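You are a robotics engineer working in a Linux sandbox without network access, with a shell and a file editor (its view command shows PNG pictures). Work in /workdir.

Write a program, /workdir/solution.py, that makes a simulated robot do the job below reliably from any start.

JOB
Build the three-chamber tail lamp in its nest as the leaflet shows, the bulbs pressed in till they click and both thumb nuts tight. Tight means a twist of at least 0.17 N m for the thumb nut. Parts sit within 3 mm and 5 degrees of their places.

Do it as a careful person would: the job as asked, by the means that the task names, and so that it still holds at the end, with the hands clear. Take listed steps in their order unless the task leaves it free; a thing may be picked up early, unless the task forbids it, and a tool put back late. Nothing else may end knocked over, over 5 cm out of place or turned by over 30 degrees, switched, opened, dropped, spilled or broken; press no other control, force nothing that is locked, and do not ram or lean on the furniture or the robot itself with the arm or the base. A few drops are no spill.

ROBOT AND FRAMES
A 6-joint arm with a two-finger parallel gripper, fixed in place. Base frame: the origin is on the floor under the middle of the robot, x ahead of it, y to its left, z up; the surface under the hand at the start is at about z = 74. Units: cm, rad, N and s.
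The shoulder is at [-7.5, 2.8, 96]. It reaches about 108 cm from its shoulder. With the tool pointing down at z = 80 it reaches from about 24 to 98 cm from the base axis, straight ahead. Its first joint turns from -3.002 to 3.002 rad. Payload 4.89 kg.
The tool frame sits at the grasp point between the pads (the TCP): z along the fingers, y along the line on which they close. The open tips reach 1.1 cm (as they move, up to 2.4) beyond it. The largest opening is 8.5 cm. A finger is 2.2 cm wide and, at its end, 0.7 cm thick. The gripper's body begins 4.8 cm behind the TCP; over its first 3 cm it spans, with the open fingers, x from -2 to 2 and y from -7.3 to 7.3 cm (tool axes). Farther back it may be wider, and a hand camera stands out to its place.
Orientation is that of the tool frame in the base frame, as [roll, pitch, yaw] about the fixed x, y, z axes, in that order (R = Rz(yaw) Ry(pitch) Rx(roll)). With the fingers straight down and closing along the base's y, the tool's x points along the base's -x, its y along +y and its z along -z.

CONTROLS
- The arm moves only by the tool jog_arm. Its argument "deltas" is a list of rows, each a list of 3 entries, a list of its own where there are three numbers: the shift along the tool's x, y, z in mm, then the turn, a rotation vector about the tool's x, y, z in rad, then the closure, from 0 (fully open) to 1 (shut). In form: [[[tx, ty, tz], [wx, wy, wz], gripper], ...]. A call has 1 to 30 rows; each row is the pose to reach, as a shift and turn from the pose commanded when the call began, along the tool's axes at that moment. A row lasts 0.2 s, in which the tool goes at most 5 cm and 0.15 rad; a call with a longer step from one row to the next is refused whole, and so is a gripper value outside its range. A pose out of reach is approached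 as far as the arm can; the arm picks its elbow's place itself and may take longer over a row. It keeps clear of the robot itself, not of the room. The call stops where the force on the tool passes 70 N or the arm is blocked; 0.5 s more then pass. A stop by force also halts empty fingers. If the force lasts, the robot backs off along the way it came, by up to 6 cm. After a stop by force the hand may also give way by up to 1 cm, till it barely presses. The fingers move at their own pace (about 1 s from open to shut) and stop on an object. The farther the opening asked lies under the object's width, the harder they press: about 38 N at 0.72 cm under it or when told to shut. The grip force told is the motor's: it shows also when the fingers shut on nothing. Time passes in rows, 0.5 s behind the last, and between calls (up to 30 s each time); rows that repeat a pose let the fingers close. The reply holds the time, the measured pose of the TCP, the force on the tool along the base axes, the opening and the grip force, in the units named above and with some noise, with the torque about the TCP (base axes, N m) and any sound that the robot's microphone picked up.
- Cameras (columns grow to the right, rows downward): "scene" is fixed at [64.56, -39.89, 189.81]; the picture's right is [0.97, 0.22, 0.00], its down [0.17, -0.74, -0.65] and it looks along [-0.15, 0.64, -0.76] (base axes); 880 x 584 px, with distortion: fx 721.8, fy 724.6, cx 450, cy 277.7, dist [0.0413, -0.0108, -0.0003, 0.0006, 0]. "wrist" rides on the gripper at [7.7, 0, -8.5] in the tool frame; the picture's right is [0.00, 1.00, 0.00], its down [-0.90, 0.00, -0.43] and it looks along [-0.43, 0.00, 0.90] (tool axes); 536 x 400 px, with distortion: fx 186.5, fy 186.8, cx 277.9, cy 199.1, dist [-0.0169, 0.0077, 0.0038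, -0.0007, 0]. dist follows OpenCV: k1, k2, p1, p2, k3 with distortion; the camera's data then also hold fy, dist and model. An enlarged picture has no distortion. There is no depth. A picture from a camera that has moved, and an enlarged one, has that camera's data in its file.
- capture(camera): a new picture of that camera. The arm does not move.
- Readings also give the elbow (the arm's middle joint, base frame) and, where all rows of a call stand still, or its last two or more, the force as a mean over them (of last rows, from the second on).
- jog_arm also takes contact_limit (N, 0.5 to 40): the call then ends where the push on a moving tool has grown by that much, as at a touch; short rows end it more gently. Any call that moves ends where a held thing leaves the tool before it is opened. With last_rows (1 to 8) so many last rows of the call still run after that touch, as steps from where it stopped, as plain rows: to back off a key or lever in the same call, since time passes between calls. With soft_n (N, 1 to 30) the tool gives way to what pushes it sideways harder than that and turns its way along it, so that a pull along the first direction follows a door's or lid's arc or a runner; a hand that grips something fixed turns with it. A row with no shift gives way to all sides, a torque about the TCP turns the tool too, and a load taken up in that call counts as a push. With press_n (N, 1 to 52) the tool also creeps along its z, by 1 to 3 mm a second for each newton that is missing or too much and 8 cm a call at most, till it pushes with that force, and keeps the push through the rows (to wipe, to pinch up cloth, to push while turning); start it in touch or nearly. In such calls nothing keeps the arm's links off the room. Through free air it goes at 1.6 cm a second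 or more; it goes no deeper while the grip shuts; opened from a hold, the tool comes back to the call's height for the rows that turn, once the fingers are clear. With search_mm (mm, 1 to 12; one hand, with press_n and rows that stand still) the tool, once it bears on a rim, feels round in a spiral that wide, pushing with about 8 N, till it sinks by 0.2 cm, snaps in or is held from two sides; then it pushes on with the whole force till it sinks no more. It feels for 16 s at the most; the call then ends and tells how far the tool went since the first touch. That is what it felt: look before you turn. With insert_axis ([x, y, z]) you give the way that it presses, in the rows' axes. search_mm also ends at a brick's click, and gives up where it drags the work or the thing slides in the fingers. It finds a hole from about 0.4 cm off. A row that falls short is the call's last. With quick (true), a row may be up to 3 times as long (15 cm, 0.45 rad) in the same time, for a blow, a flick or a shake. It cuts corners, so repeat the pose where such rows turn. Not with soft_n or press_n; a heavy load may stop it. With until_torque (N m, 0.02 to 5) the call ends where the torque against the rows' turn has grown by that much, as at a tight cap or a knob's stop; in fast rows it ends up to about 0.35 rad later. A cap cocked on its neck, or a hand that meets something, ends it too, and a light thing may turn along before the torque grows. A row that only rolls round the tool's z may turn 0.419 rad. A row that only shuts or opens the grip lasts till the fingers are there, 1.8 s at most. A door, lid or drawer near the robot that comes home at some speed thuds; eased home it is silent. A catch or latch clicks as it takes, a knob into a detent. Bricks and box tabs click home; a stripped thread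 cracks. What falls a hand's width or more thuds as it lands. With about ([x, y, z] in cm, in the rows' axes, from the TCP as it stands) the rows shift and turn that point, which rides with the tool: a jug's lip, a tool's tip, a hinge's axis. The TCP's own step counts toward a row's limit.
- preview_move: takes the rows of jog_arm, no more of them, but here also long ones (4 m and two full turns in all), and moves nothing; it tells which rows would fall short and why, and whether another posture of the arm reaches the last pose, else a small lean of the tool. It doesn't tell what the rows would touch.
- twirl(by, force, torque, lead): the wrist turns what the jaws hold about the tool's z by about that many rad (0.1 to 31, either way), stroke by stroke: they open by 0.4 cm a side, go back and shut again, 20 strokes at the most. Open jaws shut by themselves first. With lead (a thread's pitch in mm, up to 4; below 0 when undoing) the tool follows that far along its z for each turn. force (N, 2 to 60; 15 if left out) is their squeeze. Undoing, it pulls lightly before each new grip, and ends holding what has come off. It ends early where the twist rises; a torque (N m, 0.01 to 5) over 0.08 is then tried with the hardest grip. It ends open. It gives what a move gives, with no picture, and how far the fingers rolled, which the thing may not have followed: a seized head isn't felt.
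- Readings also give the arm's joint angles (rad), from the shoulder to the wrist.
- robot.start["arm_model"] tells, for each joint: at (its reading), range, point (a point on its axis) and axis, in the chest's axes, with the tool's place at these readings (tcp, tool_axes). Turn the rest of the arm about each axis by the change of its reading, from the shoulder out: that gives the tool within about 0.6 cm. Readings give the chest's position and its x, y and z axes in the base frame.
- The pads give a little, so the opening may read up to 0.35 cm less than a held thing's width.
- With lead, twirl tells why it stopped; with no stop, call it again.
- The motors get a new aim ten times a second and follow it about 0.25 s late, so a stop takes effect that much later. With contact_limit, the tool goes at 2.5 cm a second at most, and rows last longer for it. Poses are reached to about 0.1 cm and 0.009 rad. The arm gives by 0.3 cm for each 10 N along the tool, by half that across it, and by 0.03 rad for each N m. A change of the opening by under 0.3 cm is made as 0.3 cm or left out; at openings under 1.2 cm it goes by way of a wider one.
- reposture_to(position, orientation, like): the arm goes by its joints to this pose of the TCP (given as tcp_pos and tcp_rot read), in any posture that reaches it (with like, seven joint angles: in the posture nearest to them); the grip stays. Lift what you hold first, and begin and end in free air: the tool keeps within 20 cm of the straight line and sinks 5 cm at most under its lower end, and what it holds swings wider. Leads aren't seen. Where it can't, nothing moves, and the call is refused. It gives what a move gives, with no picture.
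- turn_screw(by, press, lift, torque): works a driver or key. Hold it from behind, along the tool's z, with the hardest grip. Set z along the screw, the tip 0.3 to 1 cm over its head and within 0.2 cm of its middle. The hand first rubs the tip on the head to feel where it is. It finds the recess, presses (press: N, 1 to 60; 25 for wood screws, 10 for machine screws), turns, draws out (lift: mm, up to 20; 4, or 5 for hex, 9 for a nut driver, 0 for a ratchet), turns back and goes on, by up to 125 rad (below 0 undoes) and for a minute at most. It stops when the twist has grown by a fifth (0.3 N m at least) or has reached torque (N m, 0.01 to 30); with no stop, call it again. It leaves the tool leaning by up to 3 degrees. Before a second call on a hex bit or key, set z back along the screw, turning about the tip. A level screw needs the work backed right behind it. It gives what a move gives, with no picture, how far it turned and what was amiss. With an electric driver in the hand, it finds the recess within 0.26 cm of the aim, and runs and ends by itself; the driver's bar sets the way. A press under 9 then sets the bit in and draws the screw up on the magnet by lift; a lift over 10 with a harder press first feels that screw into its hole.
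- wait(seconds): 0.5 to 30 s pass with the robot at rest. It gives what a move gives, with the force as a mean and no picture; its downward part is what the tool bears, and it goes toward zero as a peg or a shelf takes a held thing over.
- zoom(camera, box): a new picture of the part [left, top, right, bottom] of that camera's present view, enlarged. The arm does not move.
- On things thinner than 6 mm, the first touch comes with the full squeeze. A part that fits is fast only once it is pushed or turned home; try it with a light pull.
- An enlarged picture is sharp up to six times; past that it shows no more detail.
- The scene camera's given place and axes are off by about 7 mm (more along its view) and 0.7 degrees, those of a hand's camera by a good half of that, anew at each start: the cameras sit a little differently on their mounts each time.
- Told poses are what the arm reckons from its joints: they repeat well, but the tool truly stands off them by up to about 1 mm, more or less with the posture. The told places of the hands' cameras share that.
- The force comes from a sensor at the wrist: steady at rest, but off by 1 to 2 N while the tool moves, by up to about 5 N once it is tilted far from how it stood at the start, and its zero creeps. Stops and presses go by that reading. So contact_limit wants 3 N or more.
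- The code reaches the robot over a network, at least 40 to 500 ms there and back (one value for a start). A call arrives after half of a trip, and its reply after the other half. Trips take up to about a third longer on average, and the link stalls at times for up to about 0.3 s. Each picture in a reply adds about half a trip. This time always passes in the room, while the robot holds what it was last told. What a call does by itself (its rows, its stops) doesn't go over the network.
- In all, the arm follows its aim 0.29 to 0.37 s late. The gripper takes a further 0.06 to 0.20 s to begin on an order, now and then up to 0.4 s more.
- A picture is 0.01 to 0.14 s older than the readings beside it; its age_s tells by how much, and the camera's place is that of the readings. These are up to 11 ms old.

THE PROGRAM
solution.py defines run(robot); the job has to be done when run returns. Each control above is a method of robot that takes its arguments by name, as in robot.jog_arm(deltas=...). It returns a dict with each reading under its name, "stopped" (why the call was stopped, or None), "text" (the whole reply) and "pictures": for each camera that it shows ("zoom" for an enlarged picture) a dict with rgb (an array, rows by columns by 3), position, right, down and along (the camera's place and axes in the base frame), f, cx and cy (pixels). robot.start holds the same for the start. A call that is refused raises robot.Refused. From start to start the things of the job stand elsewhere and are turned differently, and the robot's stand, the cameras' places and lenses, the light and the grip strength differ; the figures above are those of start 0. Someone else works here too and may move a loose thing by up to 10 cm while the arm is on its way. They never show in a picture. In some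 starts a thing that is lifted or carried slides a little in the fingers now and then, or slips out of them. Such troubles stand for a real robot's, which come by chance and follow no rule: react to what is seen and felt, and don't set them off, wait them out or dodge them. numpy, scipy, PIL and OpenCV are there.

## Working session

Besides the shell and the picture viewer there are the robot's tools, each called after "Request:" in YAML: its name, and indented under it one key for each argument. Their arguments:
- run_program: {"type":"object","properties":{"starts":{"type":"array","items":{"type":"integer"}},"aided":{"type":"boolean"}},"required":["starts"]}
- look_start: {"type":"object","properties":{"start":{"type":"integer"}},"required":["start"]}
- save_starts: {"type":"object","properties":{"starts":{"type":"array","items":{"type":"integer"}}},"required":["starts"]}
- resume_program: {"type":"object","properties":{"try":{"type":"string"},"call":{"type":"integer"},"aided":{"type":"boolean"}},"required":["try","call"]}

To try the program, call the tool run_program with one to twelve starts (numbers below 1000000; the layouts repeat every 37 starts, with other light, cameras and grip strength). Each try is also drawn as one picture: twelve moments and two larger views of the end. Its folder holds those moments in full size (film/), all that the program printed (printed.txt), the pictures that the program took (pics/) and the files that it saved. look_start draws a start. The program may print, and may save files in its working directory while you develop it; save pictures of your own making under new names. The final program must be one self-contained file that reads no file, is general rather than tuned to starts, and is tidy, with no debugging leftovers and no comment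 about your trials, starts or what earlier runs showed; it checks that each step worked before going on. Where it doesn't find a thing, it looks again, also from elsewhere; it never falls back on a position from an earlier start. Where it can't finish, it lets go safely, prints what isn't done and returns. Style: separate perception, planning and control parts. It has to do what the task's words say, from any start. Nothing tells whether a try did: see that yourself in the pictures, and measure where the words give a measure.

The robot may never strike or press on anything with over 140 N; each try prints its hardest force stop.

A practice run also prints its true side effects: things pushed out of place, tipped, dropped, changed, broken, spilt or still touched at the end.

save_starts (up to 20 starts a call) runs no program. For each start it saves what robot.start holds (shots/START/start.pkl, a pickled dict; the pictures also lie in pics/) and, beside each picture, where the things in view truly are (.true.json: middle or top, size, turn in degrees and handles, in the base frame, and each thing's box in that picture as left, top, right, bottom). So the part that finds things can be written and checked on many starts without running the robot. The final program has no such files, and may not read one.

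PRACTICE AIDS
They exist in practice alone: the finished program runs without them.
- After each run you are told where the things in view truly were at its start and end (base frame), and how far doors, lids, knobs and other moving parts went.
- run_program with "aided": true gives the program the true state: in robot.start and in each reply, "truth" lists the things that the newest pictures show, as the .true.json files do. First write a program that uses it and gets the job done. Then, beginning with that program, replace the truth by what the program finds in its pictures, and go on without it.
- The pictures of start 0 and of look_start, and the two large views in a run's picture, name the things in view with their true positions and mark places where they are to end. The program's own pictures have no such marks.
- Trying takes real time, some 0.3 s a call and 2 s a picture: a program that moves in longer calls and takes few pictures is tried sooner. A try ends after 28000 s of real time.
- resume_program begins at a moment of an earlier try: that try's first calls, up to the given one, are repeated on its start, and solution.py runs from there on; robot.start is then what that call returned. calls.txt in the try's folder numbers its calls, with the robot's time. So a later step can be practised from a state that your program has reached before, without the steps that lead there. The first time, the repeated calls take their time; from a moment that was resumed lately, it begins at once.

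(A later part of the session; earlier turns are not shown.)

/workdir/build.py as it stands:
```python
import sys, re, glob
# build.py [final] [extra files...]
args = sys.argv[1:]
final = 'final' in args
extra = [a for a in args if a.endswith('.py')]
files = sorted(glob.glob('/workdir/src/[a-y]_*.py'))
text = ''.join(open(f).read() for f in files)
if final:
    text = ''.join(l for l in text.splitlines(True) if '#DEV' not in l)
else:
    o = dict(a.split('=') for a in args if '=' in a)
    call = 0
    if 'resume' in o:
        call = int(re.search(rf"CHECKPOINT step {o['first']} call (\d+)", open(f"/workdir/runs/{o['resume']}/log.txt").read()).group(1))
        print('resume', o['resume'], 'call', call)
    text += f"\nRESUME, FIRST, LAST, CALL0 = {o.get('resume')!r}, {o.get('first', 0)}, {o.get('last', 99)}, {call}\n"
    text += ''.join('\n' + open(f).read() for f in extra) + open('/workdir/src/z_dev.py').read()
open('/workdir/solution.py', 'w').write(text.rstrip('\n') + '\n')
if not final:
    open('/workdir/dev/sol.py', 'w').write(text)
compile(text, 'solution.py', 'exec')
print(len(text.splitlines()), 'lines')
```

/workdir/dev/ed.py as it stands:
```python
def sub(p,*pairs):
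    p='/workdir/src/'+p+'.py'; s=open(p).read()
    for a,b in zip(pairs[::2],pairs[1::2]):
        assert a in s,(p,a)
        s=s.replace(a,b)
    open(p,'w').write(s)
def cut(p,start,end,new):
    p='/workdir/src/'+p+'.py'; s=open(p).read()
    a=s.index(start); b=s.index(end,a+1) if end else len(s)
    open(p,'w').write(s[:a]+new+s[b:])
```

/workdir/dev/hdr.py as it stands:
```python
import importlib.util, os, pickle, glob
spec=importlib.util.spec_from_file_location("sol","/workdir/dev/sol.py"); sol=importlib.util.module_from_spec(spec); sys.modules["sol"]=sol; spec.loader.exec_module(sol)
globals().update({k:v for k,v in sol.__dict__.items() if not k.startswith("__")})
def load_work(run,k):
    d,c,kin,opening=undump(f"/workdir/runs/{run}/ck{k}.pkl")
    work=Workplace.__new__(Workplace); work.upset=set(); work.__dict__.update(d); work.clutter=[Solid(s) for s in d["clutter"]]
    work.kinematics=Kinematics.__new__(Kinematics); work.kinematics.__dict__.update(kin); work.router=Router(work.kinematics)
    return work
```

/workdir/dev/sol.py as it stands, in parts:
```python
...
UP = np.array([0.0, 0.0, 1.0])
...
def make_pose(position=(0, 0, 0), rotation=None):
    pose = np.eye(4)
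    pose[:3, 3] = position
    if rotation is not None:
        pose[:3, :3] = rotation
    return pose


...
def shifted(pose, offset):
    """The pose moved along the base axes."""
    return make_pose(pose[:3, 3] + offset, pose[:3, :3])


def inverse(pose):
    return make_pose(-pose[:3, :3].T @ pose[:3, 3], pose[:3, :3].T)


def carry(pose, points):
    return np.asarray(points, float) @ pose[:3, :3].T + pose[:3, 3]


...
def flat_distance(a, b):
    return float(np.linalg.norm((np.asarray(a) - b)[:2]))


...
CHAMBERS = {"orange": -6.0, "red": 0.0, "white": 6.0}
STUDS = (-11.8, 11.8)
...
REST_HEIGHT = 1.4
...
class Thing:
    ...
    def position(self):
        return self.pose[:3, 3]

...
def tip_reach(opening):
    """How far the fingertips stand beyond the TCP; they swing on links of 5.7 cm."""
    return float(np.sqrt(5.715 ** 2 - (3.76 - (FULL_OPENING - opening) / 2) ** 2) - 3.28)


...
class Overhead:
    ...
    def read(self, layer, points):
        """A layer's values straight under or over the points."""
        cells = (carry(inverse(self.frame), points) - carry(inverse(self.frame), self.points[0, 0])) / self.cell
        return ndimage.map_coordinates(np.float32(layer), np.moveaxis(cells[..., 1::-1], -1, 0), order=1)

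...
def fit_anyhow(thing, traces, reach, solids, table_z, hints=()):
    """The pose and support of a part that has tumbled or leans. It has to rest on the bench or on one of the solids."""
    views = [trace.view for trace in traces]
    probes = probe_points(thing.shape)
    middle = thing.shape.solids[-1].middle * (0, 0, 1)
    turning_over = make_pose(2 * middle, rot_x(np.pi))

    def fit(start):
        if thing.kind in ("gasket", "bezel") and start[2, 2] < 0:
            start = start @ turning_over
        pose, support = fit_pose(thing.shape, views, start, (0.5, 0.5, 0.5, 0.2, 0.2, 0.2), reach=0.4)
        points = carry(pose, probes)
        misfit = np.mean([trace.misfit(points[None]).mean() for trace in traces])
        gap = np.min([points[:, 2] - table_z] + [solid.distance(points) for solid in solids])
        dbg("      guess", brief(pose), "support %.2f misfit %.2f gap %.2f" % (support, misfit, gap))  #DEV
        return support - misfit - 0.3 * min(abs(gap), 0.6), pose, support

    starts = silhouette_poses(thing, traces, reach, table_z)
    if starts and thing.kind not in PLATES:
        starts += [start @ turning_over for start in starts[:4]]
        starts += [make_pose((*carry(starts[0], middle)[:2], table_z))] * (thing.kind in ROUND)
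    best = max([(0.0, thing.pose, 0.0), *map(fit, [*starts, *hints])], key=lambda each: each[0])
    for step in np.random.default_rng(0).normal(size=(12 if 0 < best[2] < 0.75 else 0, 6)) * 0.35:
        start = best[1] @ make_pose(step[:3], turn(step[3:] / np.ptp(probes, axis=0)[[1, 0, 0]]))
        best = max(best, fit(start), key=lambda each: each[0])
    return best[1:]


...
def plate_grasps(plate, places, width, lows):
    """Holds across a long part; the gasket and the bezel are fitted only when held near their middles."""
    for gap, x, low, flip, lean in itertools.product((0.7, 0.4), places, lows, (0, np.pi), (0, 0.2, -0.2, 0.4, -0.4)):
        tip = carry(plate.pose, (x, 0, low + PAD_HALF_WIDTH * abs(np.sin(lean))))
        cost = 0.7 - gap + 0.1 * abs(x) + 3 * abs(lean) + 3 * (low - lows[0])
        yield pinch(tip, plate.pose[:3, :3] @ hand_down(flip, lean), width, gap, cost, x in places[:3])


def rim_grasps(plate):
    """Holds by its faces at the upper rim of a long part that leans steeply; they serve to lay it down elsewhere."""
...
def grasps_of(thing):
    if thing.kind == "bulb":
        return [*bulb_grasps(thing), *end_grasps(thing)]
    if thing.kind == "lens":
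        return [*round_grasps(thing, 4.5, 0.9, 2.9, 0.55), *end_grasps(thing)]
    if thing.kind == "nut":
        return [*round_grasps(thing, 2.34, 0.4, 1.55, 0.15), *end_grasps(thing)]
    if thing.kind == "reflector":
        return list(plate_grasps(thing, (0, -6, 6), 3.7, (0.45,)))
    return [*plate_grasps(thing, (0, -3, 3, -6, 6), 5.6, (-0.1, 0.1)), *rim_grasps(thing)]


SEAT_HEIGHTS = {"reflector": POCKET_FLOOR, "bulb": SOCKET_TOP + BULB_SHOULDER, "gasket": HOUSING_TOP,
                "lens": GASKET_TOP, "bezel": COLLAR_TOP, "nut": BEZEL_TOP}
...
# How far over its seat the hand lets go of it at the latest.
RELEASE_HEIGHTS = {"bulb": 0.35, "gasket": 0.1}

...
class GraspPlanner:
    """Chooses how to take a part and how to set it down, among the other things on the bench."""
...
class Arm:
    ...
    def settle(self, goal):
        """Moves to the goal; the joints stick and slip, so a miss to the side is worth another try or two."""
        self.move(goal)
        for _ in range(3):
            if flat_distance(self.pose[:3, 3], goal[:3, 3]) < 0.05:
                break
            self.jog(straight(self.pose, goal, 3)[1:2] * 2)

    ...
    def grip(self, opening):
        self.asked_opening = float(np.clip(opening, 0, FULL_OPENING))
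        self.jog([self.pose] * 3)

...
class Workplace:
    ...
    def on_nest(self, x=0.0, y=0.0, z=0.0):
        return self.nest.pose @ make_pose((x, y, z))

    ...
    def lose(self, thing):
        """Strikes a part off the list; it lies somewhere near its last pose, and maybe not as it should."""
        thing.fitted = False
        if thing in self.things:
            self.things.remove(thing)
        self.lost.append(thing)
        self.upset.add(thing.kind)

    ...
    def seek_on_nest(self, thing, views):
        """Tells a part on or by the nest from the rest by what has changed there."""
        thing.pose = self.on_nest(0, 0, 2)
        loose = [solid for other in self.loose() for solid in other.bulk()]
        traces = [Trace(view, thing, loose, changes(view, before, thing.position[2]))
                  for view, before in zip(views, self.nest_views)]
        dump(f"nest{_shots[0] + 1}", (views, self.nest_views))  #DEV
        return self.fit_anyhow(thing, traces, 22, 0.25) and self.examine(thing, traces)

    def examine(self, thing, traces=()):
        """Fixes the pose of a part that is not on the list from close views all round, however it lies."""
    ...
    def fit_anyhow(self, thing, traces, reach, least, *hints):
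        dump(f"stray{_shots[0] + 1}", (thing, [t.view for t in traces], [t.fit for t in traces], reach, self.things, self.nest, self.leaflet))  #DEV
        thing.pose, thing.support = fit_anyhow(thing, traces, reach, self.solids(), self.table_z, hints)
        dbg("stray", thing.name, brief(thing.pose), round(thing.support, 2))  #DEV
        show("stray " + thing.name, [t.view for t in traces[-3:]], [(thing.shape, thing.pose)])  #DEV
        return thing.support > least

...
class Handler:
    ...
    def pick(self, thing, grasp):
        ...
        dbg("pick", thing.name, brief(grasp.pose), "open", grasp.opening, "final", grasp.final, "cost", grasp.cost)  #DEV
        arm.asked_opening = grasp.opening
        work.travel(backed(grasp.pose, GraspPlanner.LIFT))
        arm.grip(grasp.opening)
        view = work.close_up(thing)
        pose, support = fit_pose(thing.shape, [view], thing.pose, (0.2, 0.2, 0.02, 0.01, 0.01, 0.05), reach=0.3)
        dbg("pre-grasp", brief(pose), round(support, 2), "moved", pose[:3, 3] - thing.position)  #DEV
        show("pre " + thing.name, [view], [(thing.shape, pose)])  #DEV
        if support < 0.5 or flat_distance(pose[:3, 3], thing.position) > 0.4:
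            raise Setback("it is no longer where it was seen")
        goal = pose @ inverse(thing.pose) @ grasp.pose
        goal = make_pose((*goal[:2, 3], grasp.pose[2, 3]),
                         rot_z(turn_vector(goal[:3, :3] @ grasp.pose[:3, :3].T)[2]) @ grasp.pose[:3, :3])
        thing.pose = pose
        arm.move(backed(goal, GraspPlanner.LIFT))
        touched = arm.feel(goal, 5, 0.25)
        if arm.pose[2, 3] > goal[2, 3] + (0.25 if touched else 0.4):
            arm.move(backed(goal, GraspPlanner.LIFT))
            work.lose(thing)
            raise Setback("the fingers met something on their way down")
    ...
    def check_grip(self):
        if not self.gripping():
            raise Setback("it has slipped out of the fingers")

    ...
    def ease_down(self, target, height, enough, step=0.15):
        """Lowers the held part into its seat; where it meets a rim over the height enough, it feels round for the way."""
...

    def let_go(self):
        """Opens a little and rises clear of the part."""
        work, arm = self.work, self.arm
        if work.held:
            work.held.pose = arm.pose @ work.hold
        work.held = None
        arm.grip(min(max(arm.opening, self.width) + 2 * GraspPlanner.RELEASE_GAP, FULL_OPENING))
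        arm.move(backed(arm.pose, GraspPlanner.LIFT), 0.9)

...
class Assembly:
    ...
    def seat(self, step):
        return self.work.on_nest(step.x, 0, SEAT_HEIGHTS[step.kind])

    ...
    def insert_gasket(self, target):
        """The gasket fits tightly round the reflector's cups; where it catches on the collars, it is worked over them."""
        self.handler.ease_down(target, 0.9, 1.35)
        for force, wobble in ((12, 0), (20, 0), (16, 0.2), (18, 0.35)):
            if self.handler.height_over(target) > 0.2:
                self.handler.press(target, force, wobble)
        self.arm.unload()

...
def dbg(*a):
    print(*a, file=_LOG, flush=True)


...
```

```bash
cd /workdir && cat > /tmp/e5.py <<'E'
exec(open('/workdir/dev/ed.py').read())
sub('d_plan2','''    return [*plate_grasps(thing, (0, -3, 3, -6, 6), 5.6, (-0.1, 0.1)), *rim_grasps(thing)]
''','''    lows = (-0.8, -0.45, -0.1, 0.1) if thing.kind == "gasket" else (-0.15, 0.1)
    return [*plate_grasps(thing, (0, -3, 3, -6, 6), 5.6, lows), *rim_grasps(thing)]
''','''RELEASE_HEIGHTS = {"bulb": 0.35, "gasket": 0.1}''','''RELEASE_HEIGHTS = {"bulb": 0.35, "gasket": 0.8}''')
sub('g_handle','''    def let_go(self):''','''    def shorten_hold(self, overlap):
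        """Grips a part that rests on something anew, with the fingertips no more than this far under its origin."""
        work, arm = self.work, self.arm
        pose = arm.pose @ work.hold
        rise = pose[2, 3] - overlap - carry(arm.pose, (0, 0, tip_reach(self.width)))[2]
        if rise > 0.15:
            arm.grip(self.width + 2 * GraspPlanner.RELEASE_GAP)
            arm.settle(shifted(arm.pose, UP * rise))
            arm.grip(self.width - self.SQUEEZE)
            work.hold[(0, 2), 3] = (inverse(arm.pose) @ pose)[(0, 2), 3]
            dbg("regrip", round(rise, 2), work.hold[:3, 3], arm.opening)  #DEV
            self.check_grip()

    def let_go(self):''','''        if support < 0.5 or flat_distance(pose[:3, 3], thing.position) > 0.4:
            raise''','''        if support < 0.5 or flat_distance(pose[:3, 3], thing.position) > 0.4:
            if thing.position[2] > work.table_z + REST_HEIGHT + 0.5 and thing.kind in work.upset:
                work.lose(thing)
            raise''')
sub('h_build','''        self.handler.ease_down(target, 0.9, 1.35)
''','''        self.handler.ease_down(target, 0.9, 1.35)
        self.handler.shorten_hold(0.1)
''')
sub('f_job','''        return self.fit_anyhow(thing, traces, 22, 0.25) and self.examine(thing, traces)
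''','''        return self.fit_anyhow(thing, traces, 22, 0.25, *self.open_seats(thing.kind)) and self.examine(thing, traces)

    def open_seats(self, kind):
        """The seats into which a lens or a nut may have fallen."""
        places = {"lens": CHAMBERS.values(), "nut": STUDS}.get(kind, ())
        seats = [self.on_nest(x, 0, SEAT_HEIGHTS[kind] + 0.6 * (kind == "nut")) for x in places]
        taken = [thing.position for thing in self.things if thing.kind == kind]
        return [seat for seat in seats if all(flat_distance(seat[:3, 3], place) > 1 for place in taken)]
''')
sub('c_find2','''    for step in np.random.default_rng(0).normal(size=(12 if 0 < best[2] < 0.75 else 0, 6)) * 0.35:
''','''    if thing.kind == "bulb" and 0 < best[2] < 0.75:
        swung = [make_pose(best[1][:3, 3], axes) for axes in Rotation.create_group("I").as_matrix()[::2]]
        best = max([best, *map(fit, swung)], key=lambda each: each[0])
    for step in np.random.default_rng(0).normal(size=(12 if 0 < best[2] < 0.75 else 0, 6)) * 0.35:
''')
E
python3 /tmp/e5.py && python3 build.py && cat dev/t11.py; ls runs/032_start44/stray* runs/032_start53/stray* | tr '\n' ' '; grep -n "^stray" -A1 runs/032_start44/log.txt | grep -v "^--" | paste - - | sed 's/  */ /g' | cut -c1-150 | sed -n 3,24p
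```

```text
2552 lines
import sys,time
exec(open('/workdir/dev/hdr.py').read())
sol.dbg=lambda *a:None
for f in sys.argv[1:]:
    thing,views,fits,reach,things,nest,leaflet=undump(f)
    traces=[]
    for v,fit in zip(views,fits):
        t=Trace.__new__(Trace); t.view=v; t.fit=fit; traces.append(t)
    solids=[s for t in (nest,leaflet,*things) for s in t.bulk()]
    t0=time.time()
    pose,sup=fit_anyhow(thing,traces,reach,solids,nest.pose[2,3]-1)
    print(f.split('/')[-1],thing.name,brief(pose),round(sup,2),round(time.time()-t0,1))
runs/032_start44/stray13.pkl runs/032_start44/stray14.pkl runs/032_start44/stray19.pkl runs/032_start44/stray22.pkl runs/032_start44/stray23.pkl runs/032_start44/stray26.pkl runs/032_start44/stray28.pkl runs/032_start44/stray32.pkl runs/032_start44/stray33.pkl runs/032_start44/stray36.pkl runs/032_start44/stray37.pkl runs/032_start44/stray38.pkl runs/032_start44/stray4.pkl runs/032_start44/stray41.pkl runs/032_start44/stray42.pkl runs/032_start44/stray43.pkl runs/032_start44/stray46.pkl runs/032_start44/stray47.pkl runs/032_start44/stray48.pkl runs/032_start44/stray5.pkl runs/032_start44/stray51.pkl runs/032_start44/stray52.pkl runs/032_start44/stray56.pkl runs/032_start44/stray57.pkl runs/032_start44/stray58.pkl runs/032_start44/stray59.pkl runs/032_start44/stray60.pkl runs/032_start44/stray61.pkl runs/032_start53/stray17.pkl runs/032_start53/stray18.pkl runs/032_start53/stray22.pkl runs/032_start53/stray23.pkl runs/032_start53/stray28.pkl runs/032_start53/stray32.pkl runs/032_start53/stray33.pkl runs/032_start53/stray36.pkl runs/032_start53/stray37.pkl runs/032_start53/stray4.pkl runs/032_start53/stray41.pkl runs/032_start53/stray42.pkl runs/032_start53/stray47.pkl runs/032_start53/stray5.pkl runs/032_start53/stray50.pkl runs/032_start53/stray51.pkl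 runs/032_start53/stray58.pkl runs/032_start53/stray59.pkl runs/032_start53/stray67.pkl runs/032_start53/stray68.pkl runs/032_start53/stray69.pkl runs/032_start53/stray70.pkl runs/032_start53/stray71.pkl runs/032_start53/stray72.pkl runs/032_start53/stray73.pkl runs/032_start53/stray74.pkl runs/032_start53/stray75.pkl runs/032_start53/stray76.pkl runs/032_start53/stray77.pkl runs/032_start53/stray78.pkl runs/032_start53/stray79.pkl runs/032_start53/stray80.pkl runs/032_start53/stray83.pkl runs/032_start53/stray84.pkl runs/032_start53/stray85.pkl runs/032_start53/stray86.pkl runs/032_start53/stray87.pkl runs/032_start53/stray88.pkl runs/032_start53/stray89.pkl runs/032_start53/stray90.pkl runs/032_start53/stray91.pkl runs/032_start53/stray92.pkl runs/032_start53/stray93.pkl runs/032_start53/stray94.pkl runs/032_start53/stray95.pkl 231:stray orange bulb [40.374 67.627 75.095] z[ 0.162 0.709 -0.686] h167.53 0.65	232- > ov013_stray_orange_bulb.jpg
249:stray orange bulb [40.343 67.564 75.017] z[-0.906 -0.414 -0.081] h-67.21 0.76	250- > ov014_stray_orange_bulb.jpg
331:stray clear bulb [36.197 63.273 75.04 ] z[ 0.654 0.754 -0.06 ] h147.36 0.88	332- > ov019_stray_clear_bulb.jpg
384:stray clear bulb [45.306 45.509 78.862] z[-0.555 0.249 0.794] h-89.58 0.68	385- > ov022_stray_clear_bulb.jpg
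414:stray clear bulb [45.346 45.436 79.015] z[-0.137 0.16 0.978] h134.17 0.55	415- > ov023_stray_clear_bulb.jpg
437:stray clear bulb [44.862 44.065 75.144] z[ 0.974 0.04 -0.225] h100.48 0.0	438- > ov026_stray_clear_bulb.jpg
465:stray clear bulb [28.714 85.842 75.022] z[-0.637 -0.767 -0.079] h-29.16 0.93	466- > ov028_stray_clear_bulb.jpg
543:stray clear bulb [45.069 45.485 78.907] z[-0.509 0.199 0.837] h-48.23 0.71	544- > ov032_stray_clear_bulb.jpg
573:stray clear bulb [45.035 45.49 78.949] z[-0.518 0.199 0.832] h163.11 0.59	574- > ov033_stray_clear_bulb.jpg
596:stray clear bulb [44.523 43.89 74.83 ] z[ 0.707 0.701 -0.093] h-40.00 0.0	597- > ov036_stray_clear_bulb.jpg
644:stray clear bulb [45.096 45.492 78.834] z[-0.504 0.198 0.841] h-64.54 0.67	645- > ov037_stray_clear_bulb.jpg
674:stray clear bulb [45.119 45.466 79.011] z[-0.184 0.082 0.98 ] h-34.63 0.59	675- > ov038_stray_clear_bulb.jpg
697:stray clear bulb [44.578 44.113 74.654] z[ 0.026 0.993 -0.111] h-10.04 0.0	698- > ov041_stray_clear_bulb.jpg
745:stray clear bulb [45.082 45.522 78.833] z[-0.525 0.251 0.814] h-63.90 0.7	746- > ov042_stray_clear_bulb.jpg
775:stray clear bulb [45.024 45.524 78.918] z[-0.601 0.376 0.705] h-54.30 0.62	776- > ov043_stray_clear_bulb.jpg
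798:stray clear bulb [44.551 44.094 74.712] z[ 0.01 0.992 -0.122] h175.07 0.0	799- > ov046_stray_clear_bulb.jpg
834:stray clear bulb [44.866 45.677 79.053] z[ 0.68 -0.567 -0.465] h174.31 0.79	835- > ov047_stray_clear_bulb.jpg
852:stray clear bulb [44.861 45.668 78.978] z[ 0.704 -0.57 -0.424] h176.57 0.79	853- > ov048_stray_clear_bulb.jpg
895:stray clear bulb [51.253 52.53 75.075] z[ 0.72 -0.686 -0.102] h33.50 0.88	896- > ov051_stray_clear_bulb.jpg
913:stray clear bulb [51.252 52.531 75.017] z[ 0.721 -0.69 -0.064] h-143.01 0.89	914- > ov052_stray_clear_bulb.jpg
997:stray clear bulb [45.392 45.265 77.101] z[-0. 0. 1.] h-45.20 0.0	998- > ov056_stray_clear_bulb.jpg
1002:stray clear bulb [45.392 45.265 75.601] z[0. 0. 1.] h0.00 0.0	1003- > ov057_stray_clear_bulb.jpg
```

```bash
cd /workdir && ls && wc -l src/* solution.py && cat src/g_handle.py
```

```text
build.py
dev
pics
runs
shots
solution.py
src
start0
   320 src/a_base.py
   234 src/b_see.py
   346 src/c_find.py
   132 src/c_find2.py
   205 src/d_plan.py
   250 src/d_plan2.py
   151 src/e_ctl.py
   319 src/f_job.py
   217 src/g_handle.py
   230 src/h_build.py
   146 src/z_dev.py
  2552 solution.py
  5102 total
# ======================================================================================
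# The job: taking and setting down
# ======================================================================================

class Handler:
    """Takes parts from the bench, keeps track of them in the hand, and sets them down."""
    SQUEEZE = 0.5

    def __init__(self, work):
        self.work, self.arm = work, work.arm
        self.width = 0.0

    def planner(self, obstacles=None):
        work = self.work
        return GraspPlanner(work.kinematics, work.obstacles() if obstacles is None else obstacles, work.table_z)

    def fetch(self, kind, colour, targets):
        """Finds a part and takes it so that it can go to one of the targets, shifting or righting it first if need be."""
        work = self.work
        for _ in range(6):
            thing = work.find(kind, colour)
            planner = self.planner(work.obstacles(thing))
            grasp = (planner.direct(thing, targets) or planner.any_grasp(thing)
                     or self.planner(work.solids(thing)).any_grasp(thing))
            if grasp is None:
                self.drag(thing)
                continue
            self.pick(thing, grasp)
            if grasp.final and self.planner().landing(kind, work.hold, self.width, targets)[0] is not None:
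                return thing
            self.park(targets)
        raise Setback("no hold was found from which it goes to its seat")

    def drag(self, thing):
        """Draws a part that the fingers cannot get round into the open, with their tips set on it."""
        work, arm = self.work, self.arm
        pose, way = self.planner(work.obstacles(thing)).dragging(thing)
        if pose is None:
            raise Setback("there is no room for the fingers at it")
        dbg("drag", thing.name, brief(pose), way)  #DEV
        arm.asked_opening = 0
        work.travel(shifted(pose, UP * 3))
        arm.grip(0)
        thing.pose = shifted(thing.pose, way)
        work.lose(thing)
        arm.feel(make_pose((*pose[:2, 3], work.table_z + tip_reach(0)), pose[:3, :3]), 3, 0.15)
        arm.slide(way, 3)
        arm.shift(UP * GraspPlanner.LIFT)

    def pick(self, thing, grasp):
        work, arm = self.work, self.arm
        dbg("pick", thing.name, brief(grasp.pose), "open", grasp.opening, "final", grasp.final, "cost", grasp.cost)  #DEV
        arm.asked_opening = grasp.opening
        work.travel(backed(grasp.pose, GraspPlanner.LIFT))
        arm.grip(grasp.opening)
        view = work.close_up(thing)
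        pose, support = fit_pose(thing.shape, [view], thing.pose, (0.2, 0.2, 0.02, 0.01, 0.01, 0.05), reach=0.3)
        dbg("pre-grasp", brief(pose), round(support, 2), "moved", pose[:3, 3] - thing.position)  #DEV
        show("pre " + thing.name, [view], [(thing.shape, pose)])  #DEV
        if support < 0.5 or flat_distance(pose[:3, 3], thing.position) > 0.4:
            if thing.position[2] > work.table_z + REST_HEIGHT + 0.5 and thing.kind in work.upset:
                work.lose(thing)
            raise Setback("it is no longer where it was seen")
        goal = pose @ inverse(thing.pose) @ grasp.pose
        goal = make_pose((*goal[:2, 3], grasp.pose[2, 3]),
                         rot_z(turn_vector(goal[:3, :3] @ grasp.pose[:3, :3].T)[2]) @ grasp.pose[:3, :3])
        thing.pose = pose
        arm.move(backed(goal, GraspPlanner.LIFT))
        touched = arm.feel(goal, 5, 0.25)
        if arm.pose[2, 3] > goal[2, 3] + (0.25 if touched else 0.4):
            arm.move(backed(goal, GraspPlanner.LIFT))
            work.lose(thing)
            raise Setback("the fingers met something on their way down")
        if touched:
            arm.shift(UP * 0.1)
        arm.grip(grasp.width - self.SQUEEZE)
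        self.width = grasp.width
        if not self.gripping():
            self.let_go()
            work.lose(thing)
            raise Setback("the fingers did not close on it")
        work.uncover(thing)
        work.held, work.hold = thing, inverse(goal) @ thing.pose
        work.hold[(0, 2), 3] = (inverse(arm.pose) @ thing.pose)[(0, 2), 3]
        arm.shift(UP * GraspPlanner.LIFT, 0.9)
        self.inspect(0.2)

    def gripping(self):
        return max(self.width - self.SQUEEZE, 0) + 0.1 < self.arm.opening < self.width + 0.3

    def check_grip(self):
        if not self.gripping():
            raise Setback("it has slipped out of the fingers")

    def inspect(self, leeway=0.07):
        """Measures how the held part sits in the fingers."""
        work, thing = self.work, self.work.held
        self.check_grip()
        thing.pose = self.arm.pose @ work.hold
        view = work.close_up(thing)
        thing.pose = view.tool @ work.hold
        dump(f"held{_shots[0] + 1}", (thing, view, work.nest))  #DEV
        pose, support, slid = fit_held(thing, view, leeway)
        dbg("in hand", thing.name, round(support, 2), "SLID" * bool(slid))  #DEV
        show("held " + thing.name, [view], [(thing.shape, pose)])  #DEV
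        if support < 0.45:
            raise Setback("it does not show in the fingers as it should")
        thing.pose, work.hold = pose, inverse(view.tool) @ pose

    def tool_for(self, pose, rise=0.0):
        """The tool's pose that holds the part this far over a pose."""
        return shifted(pose, UP * rise) @ inverse(self.work.hold)

    def height_over(self, target):
        return float((self.arm.pose @ self.work.hold)[2, 3] - target[2, 3])

    def hover(self, targets):
        """Carries the held part over the best of the targets and lines it up; returns that target."""
        kind = self.work.held.kind
        target = self.planner().landing(kind, self.work.hold, self.width, targets)[0]
        if target is None:
            raise Setback("it cannot be set down as it is held")
        self.work.travel(self.tool_for(target, HOVER_HEIGHTS[kind] + 0.5))
        self.inspect()
        self.arm.settle(self.tool_for(target, HOVER_HEIGHTS[kind]))
        return target

    def lower(self, target, height, step=0.15):
        """Lowers the held part to a height over the target, or till it touches; returns the height reached."""
        self.arm.feel(self.tool_for(target, height), 4, step)
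        self.check_grip()
        dbg("lowered to", round(self.height_over(target), 3), "force", self.arm.force, self.arm.reading["ft_torque"])  #DEV
        return self.height_over(target)

    def ease_down(self, target, height, enough, step=0.15):
        """Lowers the held part into its seat; where it meets a rim over the height enough, it feels round for the way."""
        if self.lower(target, height, step) > enough:
            self.arm.press(4, search_mm=3)
            self.check_grip()
            dbg("searched", round(self.height_over(target), 3), (inverse(target) @ self.arm.pose @ self.work.hold)[:2, 3])  #DEV
            if self.height_over(target) > enough:
                raise Setback("it does not go into its seat")

    def press(self, target, force, wobble=0.0):
        self.arm.press(force, self.tool_for(target)[:3, 3], wobble)
        dbg("pressed", force, round(self.height_over(target), 3))  #DEV

    def shorten_hold(self, overlap):
        """Grips a part that rests on something anew, with the fingertips no more than this far under its origin."""
        work, arm = self.work, self.arm
        pose = arm.pose @ work.hold
        rise = pose[2, 3] - overlap - carry(arm.pose, (0, 0, tip_reach(self.width)))[2]
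        if rise > 0.15:
            arm.grip(self.width + 2 * GraspPlanner.RELEASE_GAP)
            arm.settle(shifted(arm.pose, UP * rise))
            arm.grip(self.width - self.SQUEEZE)
            work.hold[(0, 2), 3] = (inverse(arm.pose) @ pose)[(0, 2), 3]
            dbg("regrip", round(rise, 2), work.hold[:3, 3], arm.opening)  #DEV
            self.check_grip()

    def let_go(self):
        """Opens a little and rises clear of the part."""
        work, arm = self.work, self.arm
        if work.held:
            work.held.pose = arm.pose @ work.hold
        work.held = None
        arm.grip(min(max(arm.opening, self.width) + 2 * GraspPlanner.RELEASE_GAP, FULL_OPENING))
        arm.move(backed(arm.pose, GraspPlanner.LIFT), 0.9)

    def park(self, targets):
        """Lays the held part on a free spot of the mat, from where it can be taken better."""
        work, thing = self.work, self.work.held
        spots = work.mat_points * (1, 1, 0) + UP * work.table_z
        easy = work.kinematics.points[0] + 62 * work.kinematics.outward(thing.position)
        spots = sorted(spots, key=lambda spot: flat_distance(spot, easy) + 0.3 * flat_distance(spot, thing.position))
        target = self.planner().parking(thing.kind, work.hold, self.width, spots, targets)
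        if target is None:
            self.put_aside()
            return
        dbg("park", brief(target))  #DEV
        self.lower(self.hover([target]), -0.2 if thing.kind in PLATES else -0.05)
        self.let_go()
        if thing.kind in work.upset:
            work.lose(thing)

    def put_aside(self):
        """Sets the held part down by feel on the nearest free spot of the mat, however it sits in the fingers."""
        work, arm, thing = self.work, self.arm, self.work.held
        here = arm.pose @ work.hold
        room = Clearance(work.obstacles(), -np.inf)
        outline = carry(here, outer_points(thing.kind)) - here[:3, 3]
        lowest = min(outline[:, 2].min(), carry(arm.pose, Clearance.hand(arm.opening)[:, :3])[:, 2].min() - here[2, 3])
        spots = work.mat_points * (1, 1, 0) + UP * (work.table_z - lowest)
        spots = sorted(spots, key=lambda spot: flat_distance(spot, here[:3, 3]))
        goals = (shifted(arm.pose, spot - here[:3, 3]) for spot in spots if room.of_points(spot + outline) > 2.5)
        goals = [shifted(goal, UP * 3) for goal in itertools.islice(goals, 40)]
        arm.feel(shifted(work.travel(*goals), -UP * 3), 4, 0.15)
        self.let_go()
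        work.lose(thing)

    def recover(self):
        """After a setback: rises clear of everything, and notes where a part that is gone was last held."""
        work, arm = self.work, self.arm
        if work.held and not self.gripping():
            work.held.pose = arm.pose @ work.hold
            work.lose(work.held)
            work.held = None
        arm.unload()
        self.rise(13)

    def rise(self, height):
        """Takes the tool straight up to this height over the bench, if it is lower."""
        rise = self.work.table_z + height - self.arm.pose[2, 3]
        if rise > 0:
            self.arm.feel(shifted(self.arm.pose, UP * rise), 15)
```

```bash
cd /workdir && cat src/h_build.py
```

```text
# ======================================================================================
# The job: the lamp, step by step
# ======================================================================================

@dataclass
class Step:
    """One part of the leaflet, with its place along the nest."""
    kind: str
    colour: str = ""
    x: float = 0.0
    part: Thing = None

    @property
    def name(self):
        return f"{self.colour} {self.kind} at {self.x:+.0f} cm".strip()


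def leaflet_steps():
    """The steps in their order; the first nut is tried once more after the second."""
    nuts = [Step("nut", "", x) for x in STUDS]
    return [Step("reflector"),
            *[Step("bulb", "orange" if colour == "orange" else "clear", x) for colour, x in CHAMBERS.items()],
            Step("gasket"),
            *[Step("lens", colour, x) for colour, x in CHAMBERS.items()],
            Step("bezel"),
            *nuts, nuts[0]]


class Assembly:
    """Brings each part to its seat, makes it fast there and checks that it is."""
    ATTEMPTS = 8
    TWIST = 0.25
    # Where the fingertips press on the long parts, and how high these points lie over the nest's plate.
    PRESS_POINTS = {"reflector": (7.9, POCKET_FLOOR + 1.6), "bezel": (9.9, BEZEL_TOP)}

    def __init__(self, work):
        self.work, self.arm = work, work.arm
        self.handler = Handler(work)

    def seat(self, step):
        return self.work.on_nest(step.x, 0, SEAT_HEIGHTS[step.kind])

    def persist(self, name, action):
        """Tries an action till it works."""
        for attempt in range(self.ATTEMPTS):
            try:
                if attempt:
                    self.handler.recover()
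                return action(attempt)
            except Setback as setback:
                print(f"{name}: {setback}")
                dbg("SETBACK", name, setback)  #DEV
        raise Impasse(f"{name}: every try has failed")

    def prepare(self):
        self.persist("finding the nest", lambda attempt: self.work.get_bearings())
        self.persist("measuring the nest", lambda attempt: self.work.calibrate())
        self.persist("looking over the bench", lambda attempt: self.work.survey(MAIN_STATIONS))
        self.persist("looking at the nest", lambda attempt: self.work.watch_nest())

    def do(self, step):
        def attempt_step(attempt):
            if step.part is None:
                self.place(step, afresh=attempt % 2 == 0)
            {"bulb": self.snap_in, "nut": self.tighten}.get(step.kind, self.bed_down)(step)

        self.persist(step.name, attempt_step)

    def withdraw(self):
        """Sets down whatever is still held and takes the hand clear of the work."""
        def attempt_withdrawal(attempt):
            self.handler.recover()
            if self.work.held:
                self.handler.put_aside()
            self.handler.rise(25)

        self.persist("clearing the hand", attempt_withdrawal)

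    def place(self, step, afresh):
        """Sets the part in its seat and lets go. With afresh, a part that is still held is first taken anew."""
        handler = self.handler
        targets = seat_poses(step.kind, self.seat(step))
        if afresh and self.work.held:
            handler.put_aside()
        part = self.work.held or handler.fetch(step.kind, step.colour, targets)
        target = handler.hover(targets)
        {"bulb": self.insert_bulb, "gasket": self.insert_gasket, "bezel": self.insert_bezel,
         "nut": self.insert_nut}.get(step.kind, self.insert_loose_fit)(target)
        handler.let_go()
        part.pose, part.fitted, step.part = target, True, part
        self.work.nest.kind = "nest"

    def insert_loose_fit(self, target):
        self.handler.ease_down(target, -0.15, 0.18)

    def insert_bezel(self, target):
        """The bezel goes over the lenses first, then over the studs."""
        self.handler.ease_down(target, 1.6, 1.75, step=0.1)
        self.handler.ease_down(target, -0.15, 0.18)

    def insert_gasket(self, target):
        """The gasket fits tightly round the reflector's cups; where it catches on the collars, it is worked over them."""
        self.handler.ease_down(target, 0.9, 1.35)
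        self.handler.shorten_hold(0.1)
        for force, wobble in ((12, 0), (20, 0), (16, 0.2), (18, 0.35)):
            if self.handler.height_over(target) > 0.2:
                self.handler.press(target, force, wobble)
        self.arm.unload()

    def insert_bulb(self, target):
        """The slanted fingers have to stay over the cup, so the bulb slides the last bit by itself."""
        self.arm.settle(self.handler.tool_for(target, BLADE_LENGTH + 0.3))
        self.handler.ease_down(target, 0.3, 0.45, step=0.05)

    def insert_nut(self, target):
        """The nut's neck goes over the stud before the thread begins."""
        self.arm.settle(self.handler.tool_for(target, STUD_TOP - BEZEL_TOP + 0.3))
        self.handler.ease_down(target, 0.55, 0.85, step=0.05)

    def reject(self, step, why):
        """The part is not in its seat after all: it has to be sought and taken again."""
        self.work.lose(step.part)
        step.part = None
        raise Setback(why)

    def touch(self, point, opening=0.0):
        """Sets the fingertips down on a point, or astride it along the nest; returns the height where they meet something."""
        arm = self.arm
        along = heading(self.work.nest.pose[:3, 0])
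        poses = [make_pose(point + UP * bearing_reach(opening), hand_down(along + quarter * np.pi / 2))
                 for quarter in ((1, 3) if opening else range(4))]
        poses.sort(key=lambda pose: -np.trace(pose[:3, :3].T @ arm.pose[:3, :3]))
        arm.asked_opening = opening
        over = self.work.travel(*[shifted(pose, UP * 3.5) for pose in poses])
        arm.grip(opening)
        arm.settle(shifted(over, -UP * 0.5))
        arm.feel(shifted(over, -UP * 4.1), 4, 0.1)
        dbg("touch at", round(self.height_over(point), 3))  #DEV
        return self.height_over(point)

    def height_over(self, point):
        return float(self.arm.pose[2, 3] - bearing_reach(self.arm.asked_opening) - point[2])

    def push(self, point, forces, done, wobble=0.0):
        """Presses ever harder on what the fingertips touch till done() holds, then lifts them."""
        for force in forces:
            self.arm.press(force, point, wobble * (force > forces[0]))
            dbg("pressed", force, round(self.height_over(point), 3), self.arm.clicks)  #DEV
            if done():
                break
        self.arm.unload()
        self.arm.shift(UP * 3)

    def press_gasket(self):
        """Pushes the gasket home straight, with a finger on either side of the middle cup."""
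        point = self.work.on_nest(0, 0, GASKET_TOP)[:3, 3]
        if self.touch(point, 4.6) < 1.5:
            self.push(point, (15, 25, 35, 45, 52), lambda: self.height_over(point) < 0.1, wobble=0.25)

    def tamp(self, kind):
        """Presses down both ends of a long part lightly."""
        x, z = self.PRESS_POINTS[kind]
        for side in (-1, 1):
            point = self.work.on_nest(side * x, 0, z)[:3, 3]
            if self.touch(point) < 2.5:
                self.push(point, (6, 12), lambda: self.height_over(point) < 0.1)

    def bed_down(self, step):
        """Makes sure that a part lies flat in its seat."""
        if step.kind == "gasket":
            self.press_gasket()
        if self.work.sits(step.part):
            return
        if step.kind in self.PRESS_POINTS:
            self.tamp(step.kind)
        if not self.work.sits(step.part):
            self.reject(step, "it does not lie in its seat")

    def snap_in(self, step):
        """Presses the bulb that stands in its socket till it clicks."""
        crown = step.part.position + UP * BULB_CROWN
        clicks = self.arm.clicks
        for _ in range(2):
            if not -0.25 < self.touch(crown) < 0.5:
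                self.arm.shift(UP * 3)
                break
            self.push(crown, (12, 22, 32, 42, 52), lambda: self.arm.clicks > clicks)
            if self.arm.clicks > clicks:
                self.work.watch_nest()
                return
        self.reject(step, "it did not click into its socket")

    def tighten(self, step):
        """Runs the nut down till the twist holds. The hand wanders as it twirls, so it is centred for each turn."""
        arm = self.arm
        top = step.part.position + UP * NUT_HEIGHT
        if not -0.25 < self.touch(top) < 1.0:
            arm.shift(UP * 3)
            self.reject(step, "it is not on its stud")
        arm.shift(UP * 1)
        grip = make_pose(step.part.position + UP * (0.5 + tip_reach(2.3)), swing(arm.pose[:3, 2], -UP) @ arm.pose[:3, :3])
        arm.grip(3.3)
        for _ in range(14):
            arm.settle(self.work.travel(grip))
            tight = arm.twirl(by=2 * np.pi, force=15, torque=self.TWIST, lead=THREAD_PITCH_MM)
            arm.grip(3.3)
            if tight:
                break
        else:
            raise Setback("it does not come tight")
        arm.shift(UP * 3)
        height = self.touch(top)
        arm.shift(UP * 3)
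        if height > 0.2:
            raise Setback("it has come tight over its seat")
        self.work.watch_nest()


def run(robot):
    job = Assembly(Workplace(robot))
    steps = leaflet_steps()
    try:
        job.prepare()
        while steps:
            job.do(steps[0])
            steps.pop(0)
    except Impasse as impasse:
        print(f"Stopped at {impasse}. Not done: {', '.join(dict.fromkeys(step.name for step in steps))}.")
    with contextlib.suppress(Impasse):
        job.withdraw()
```

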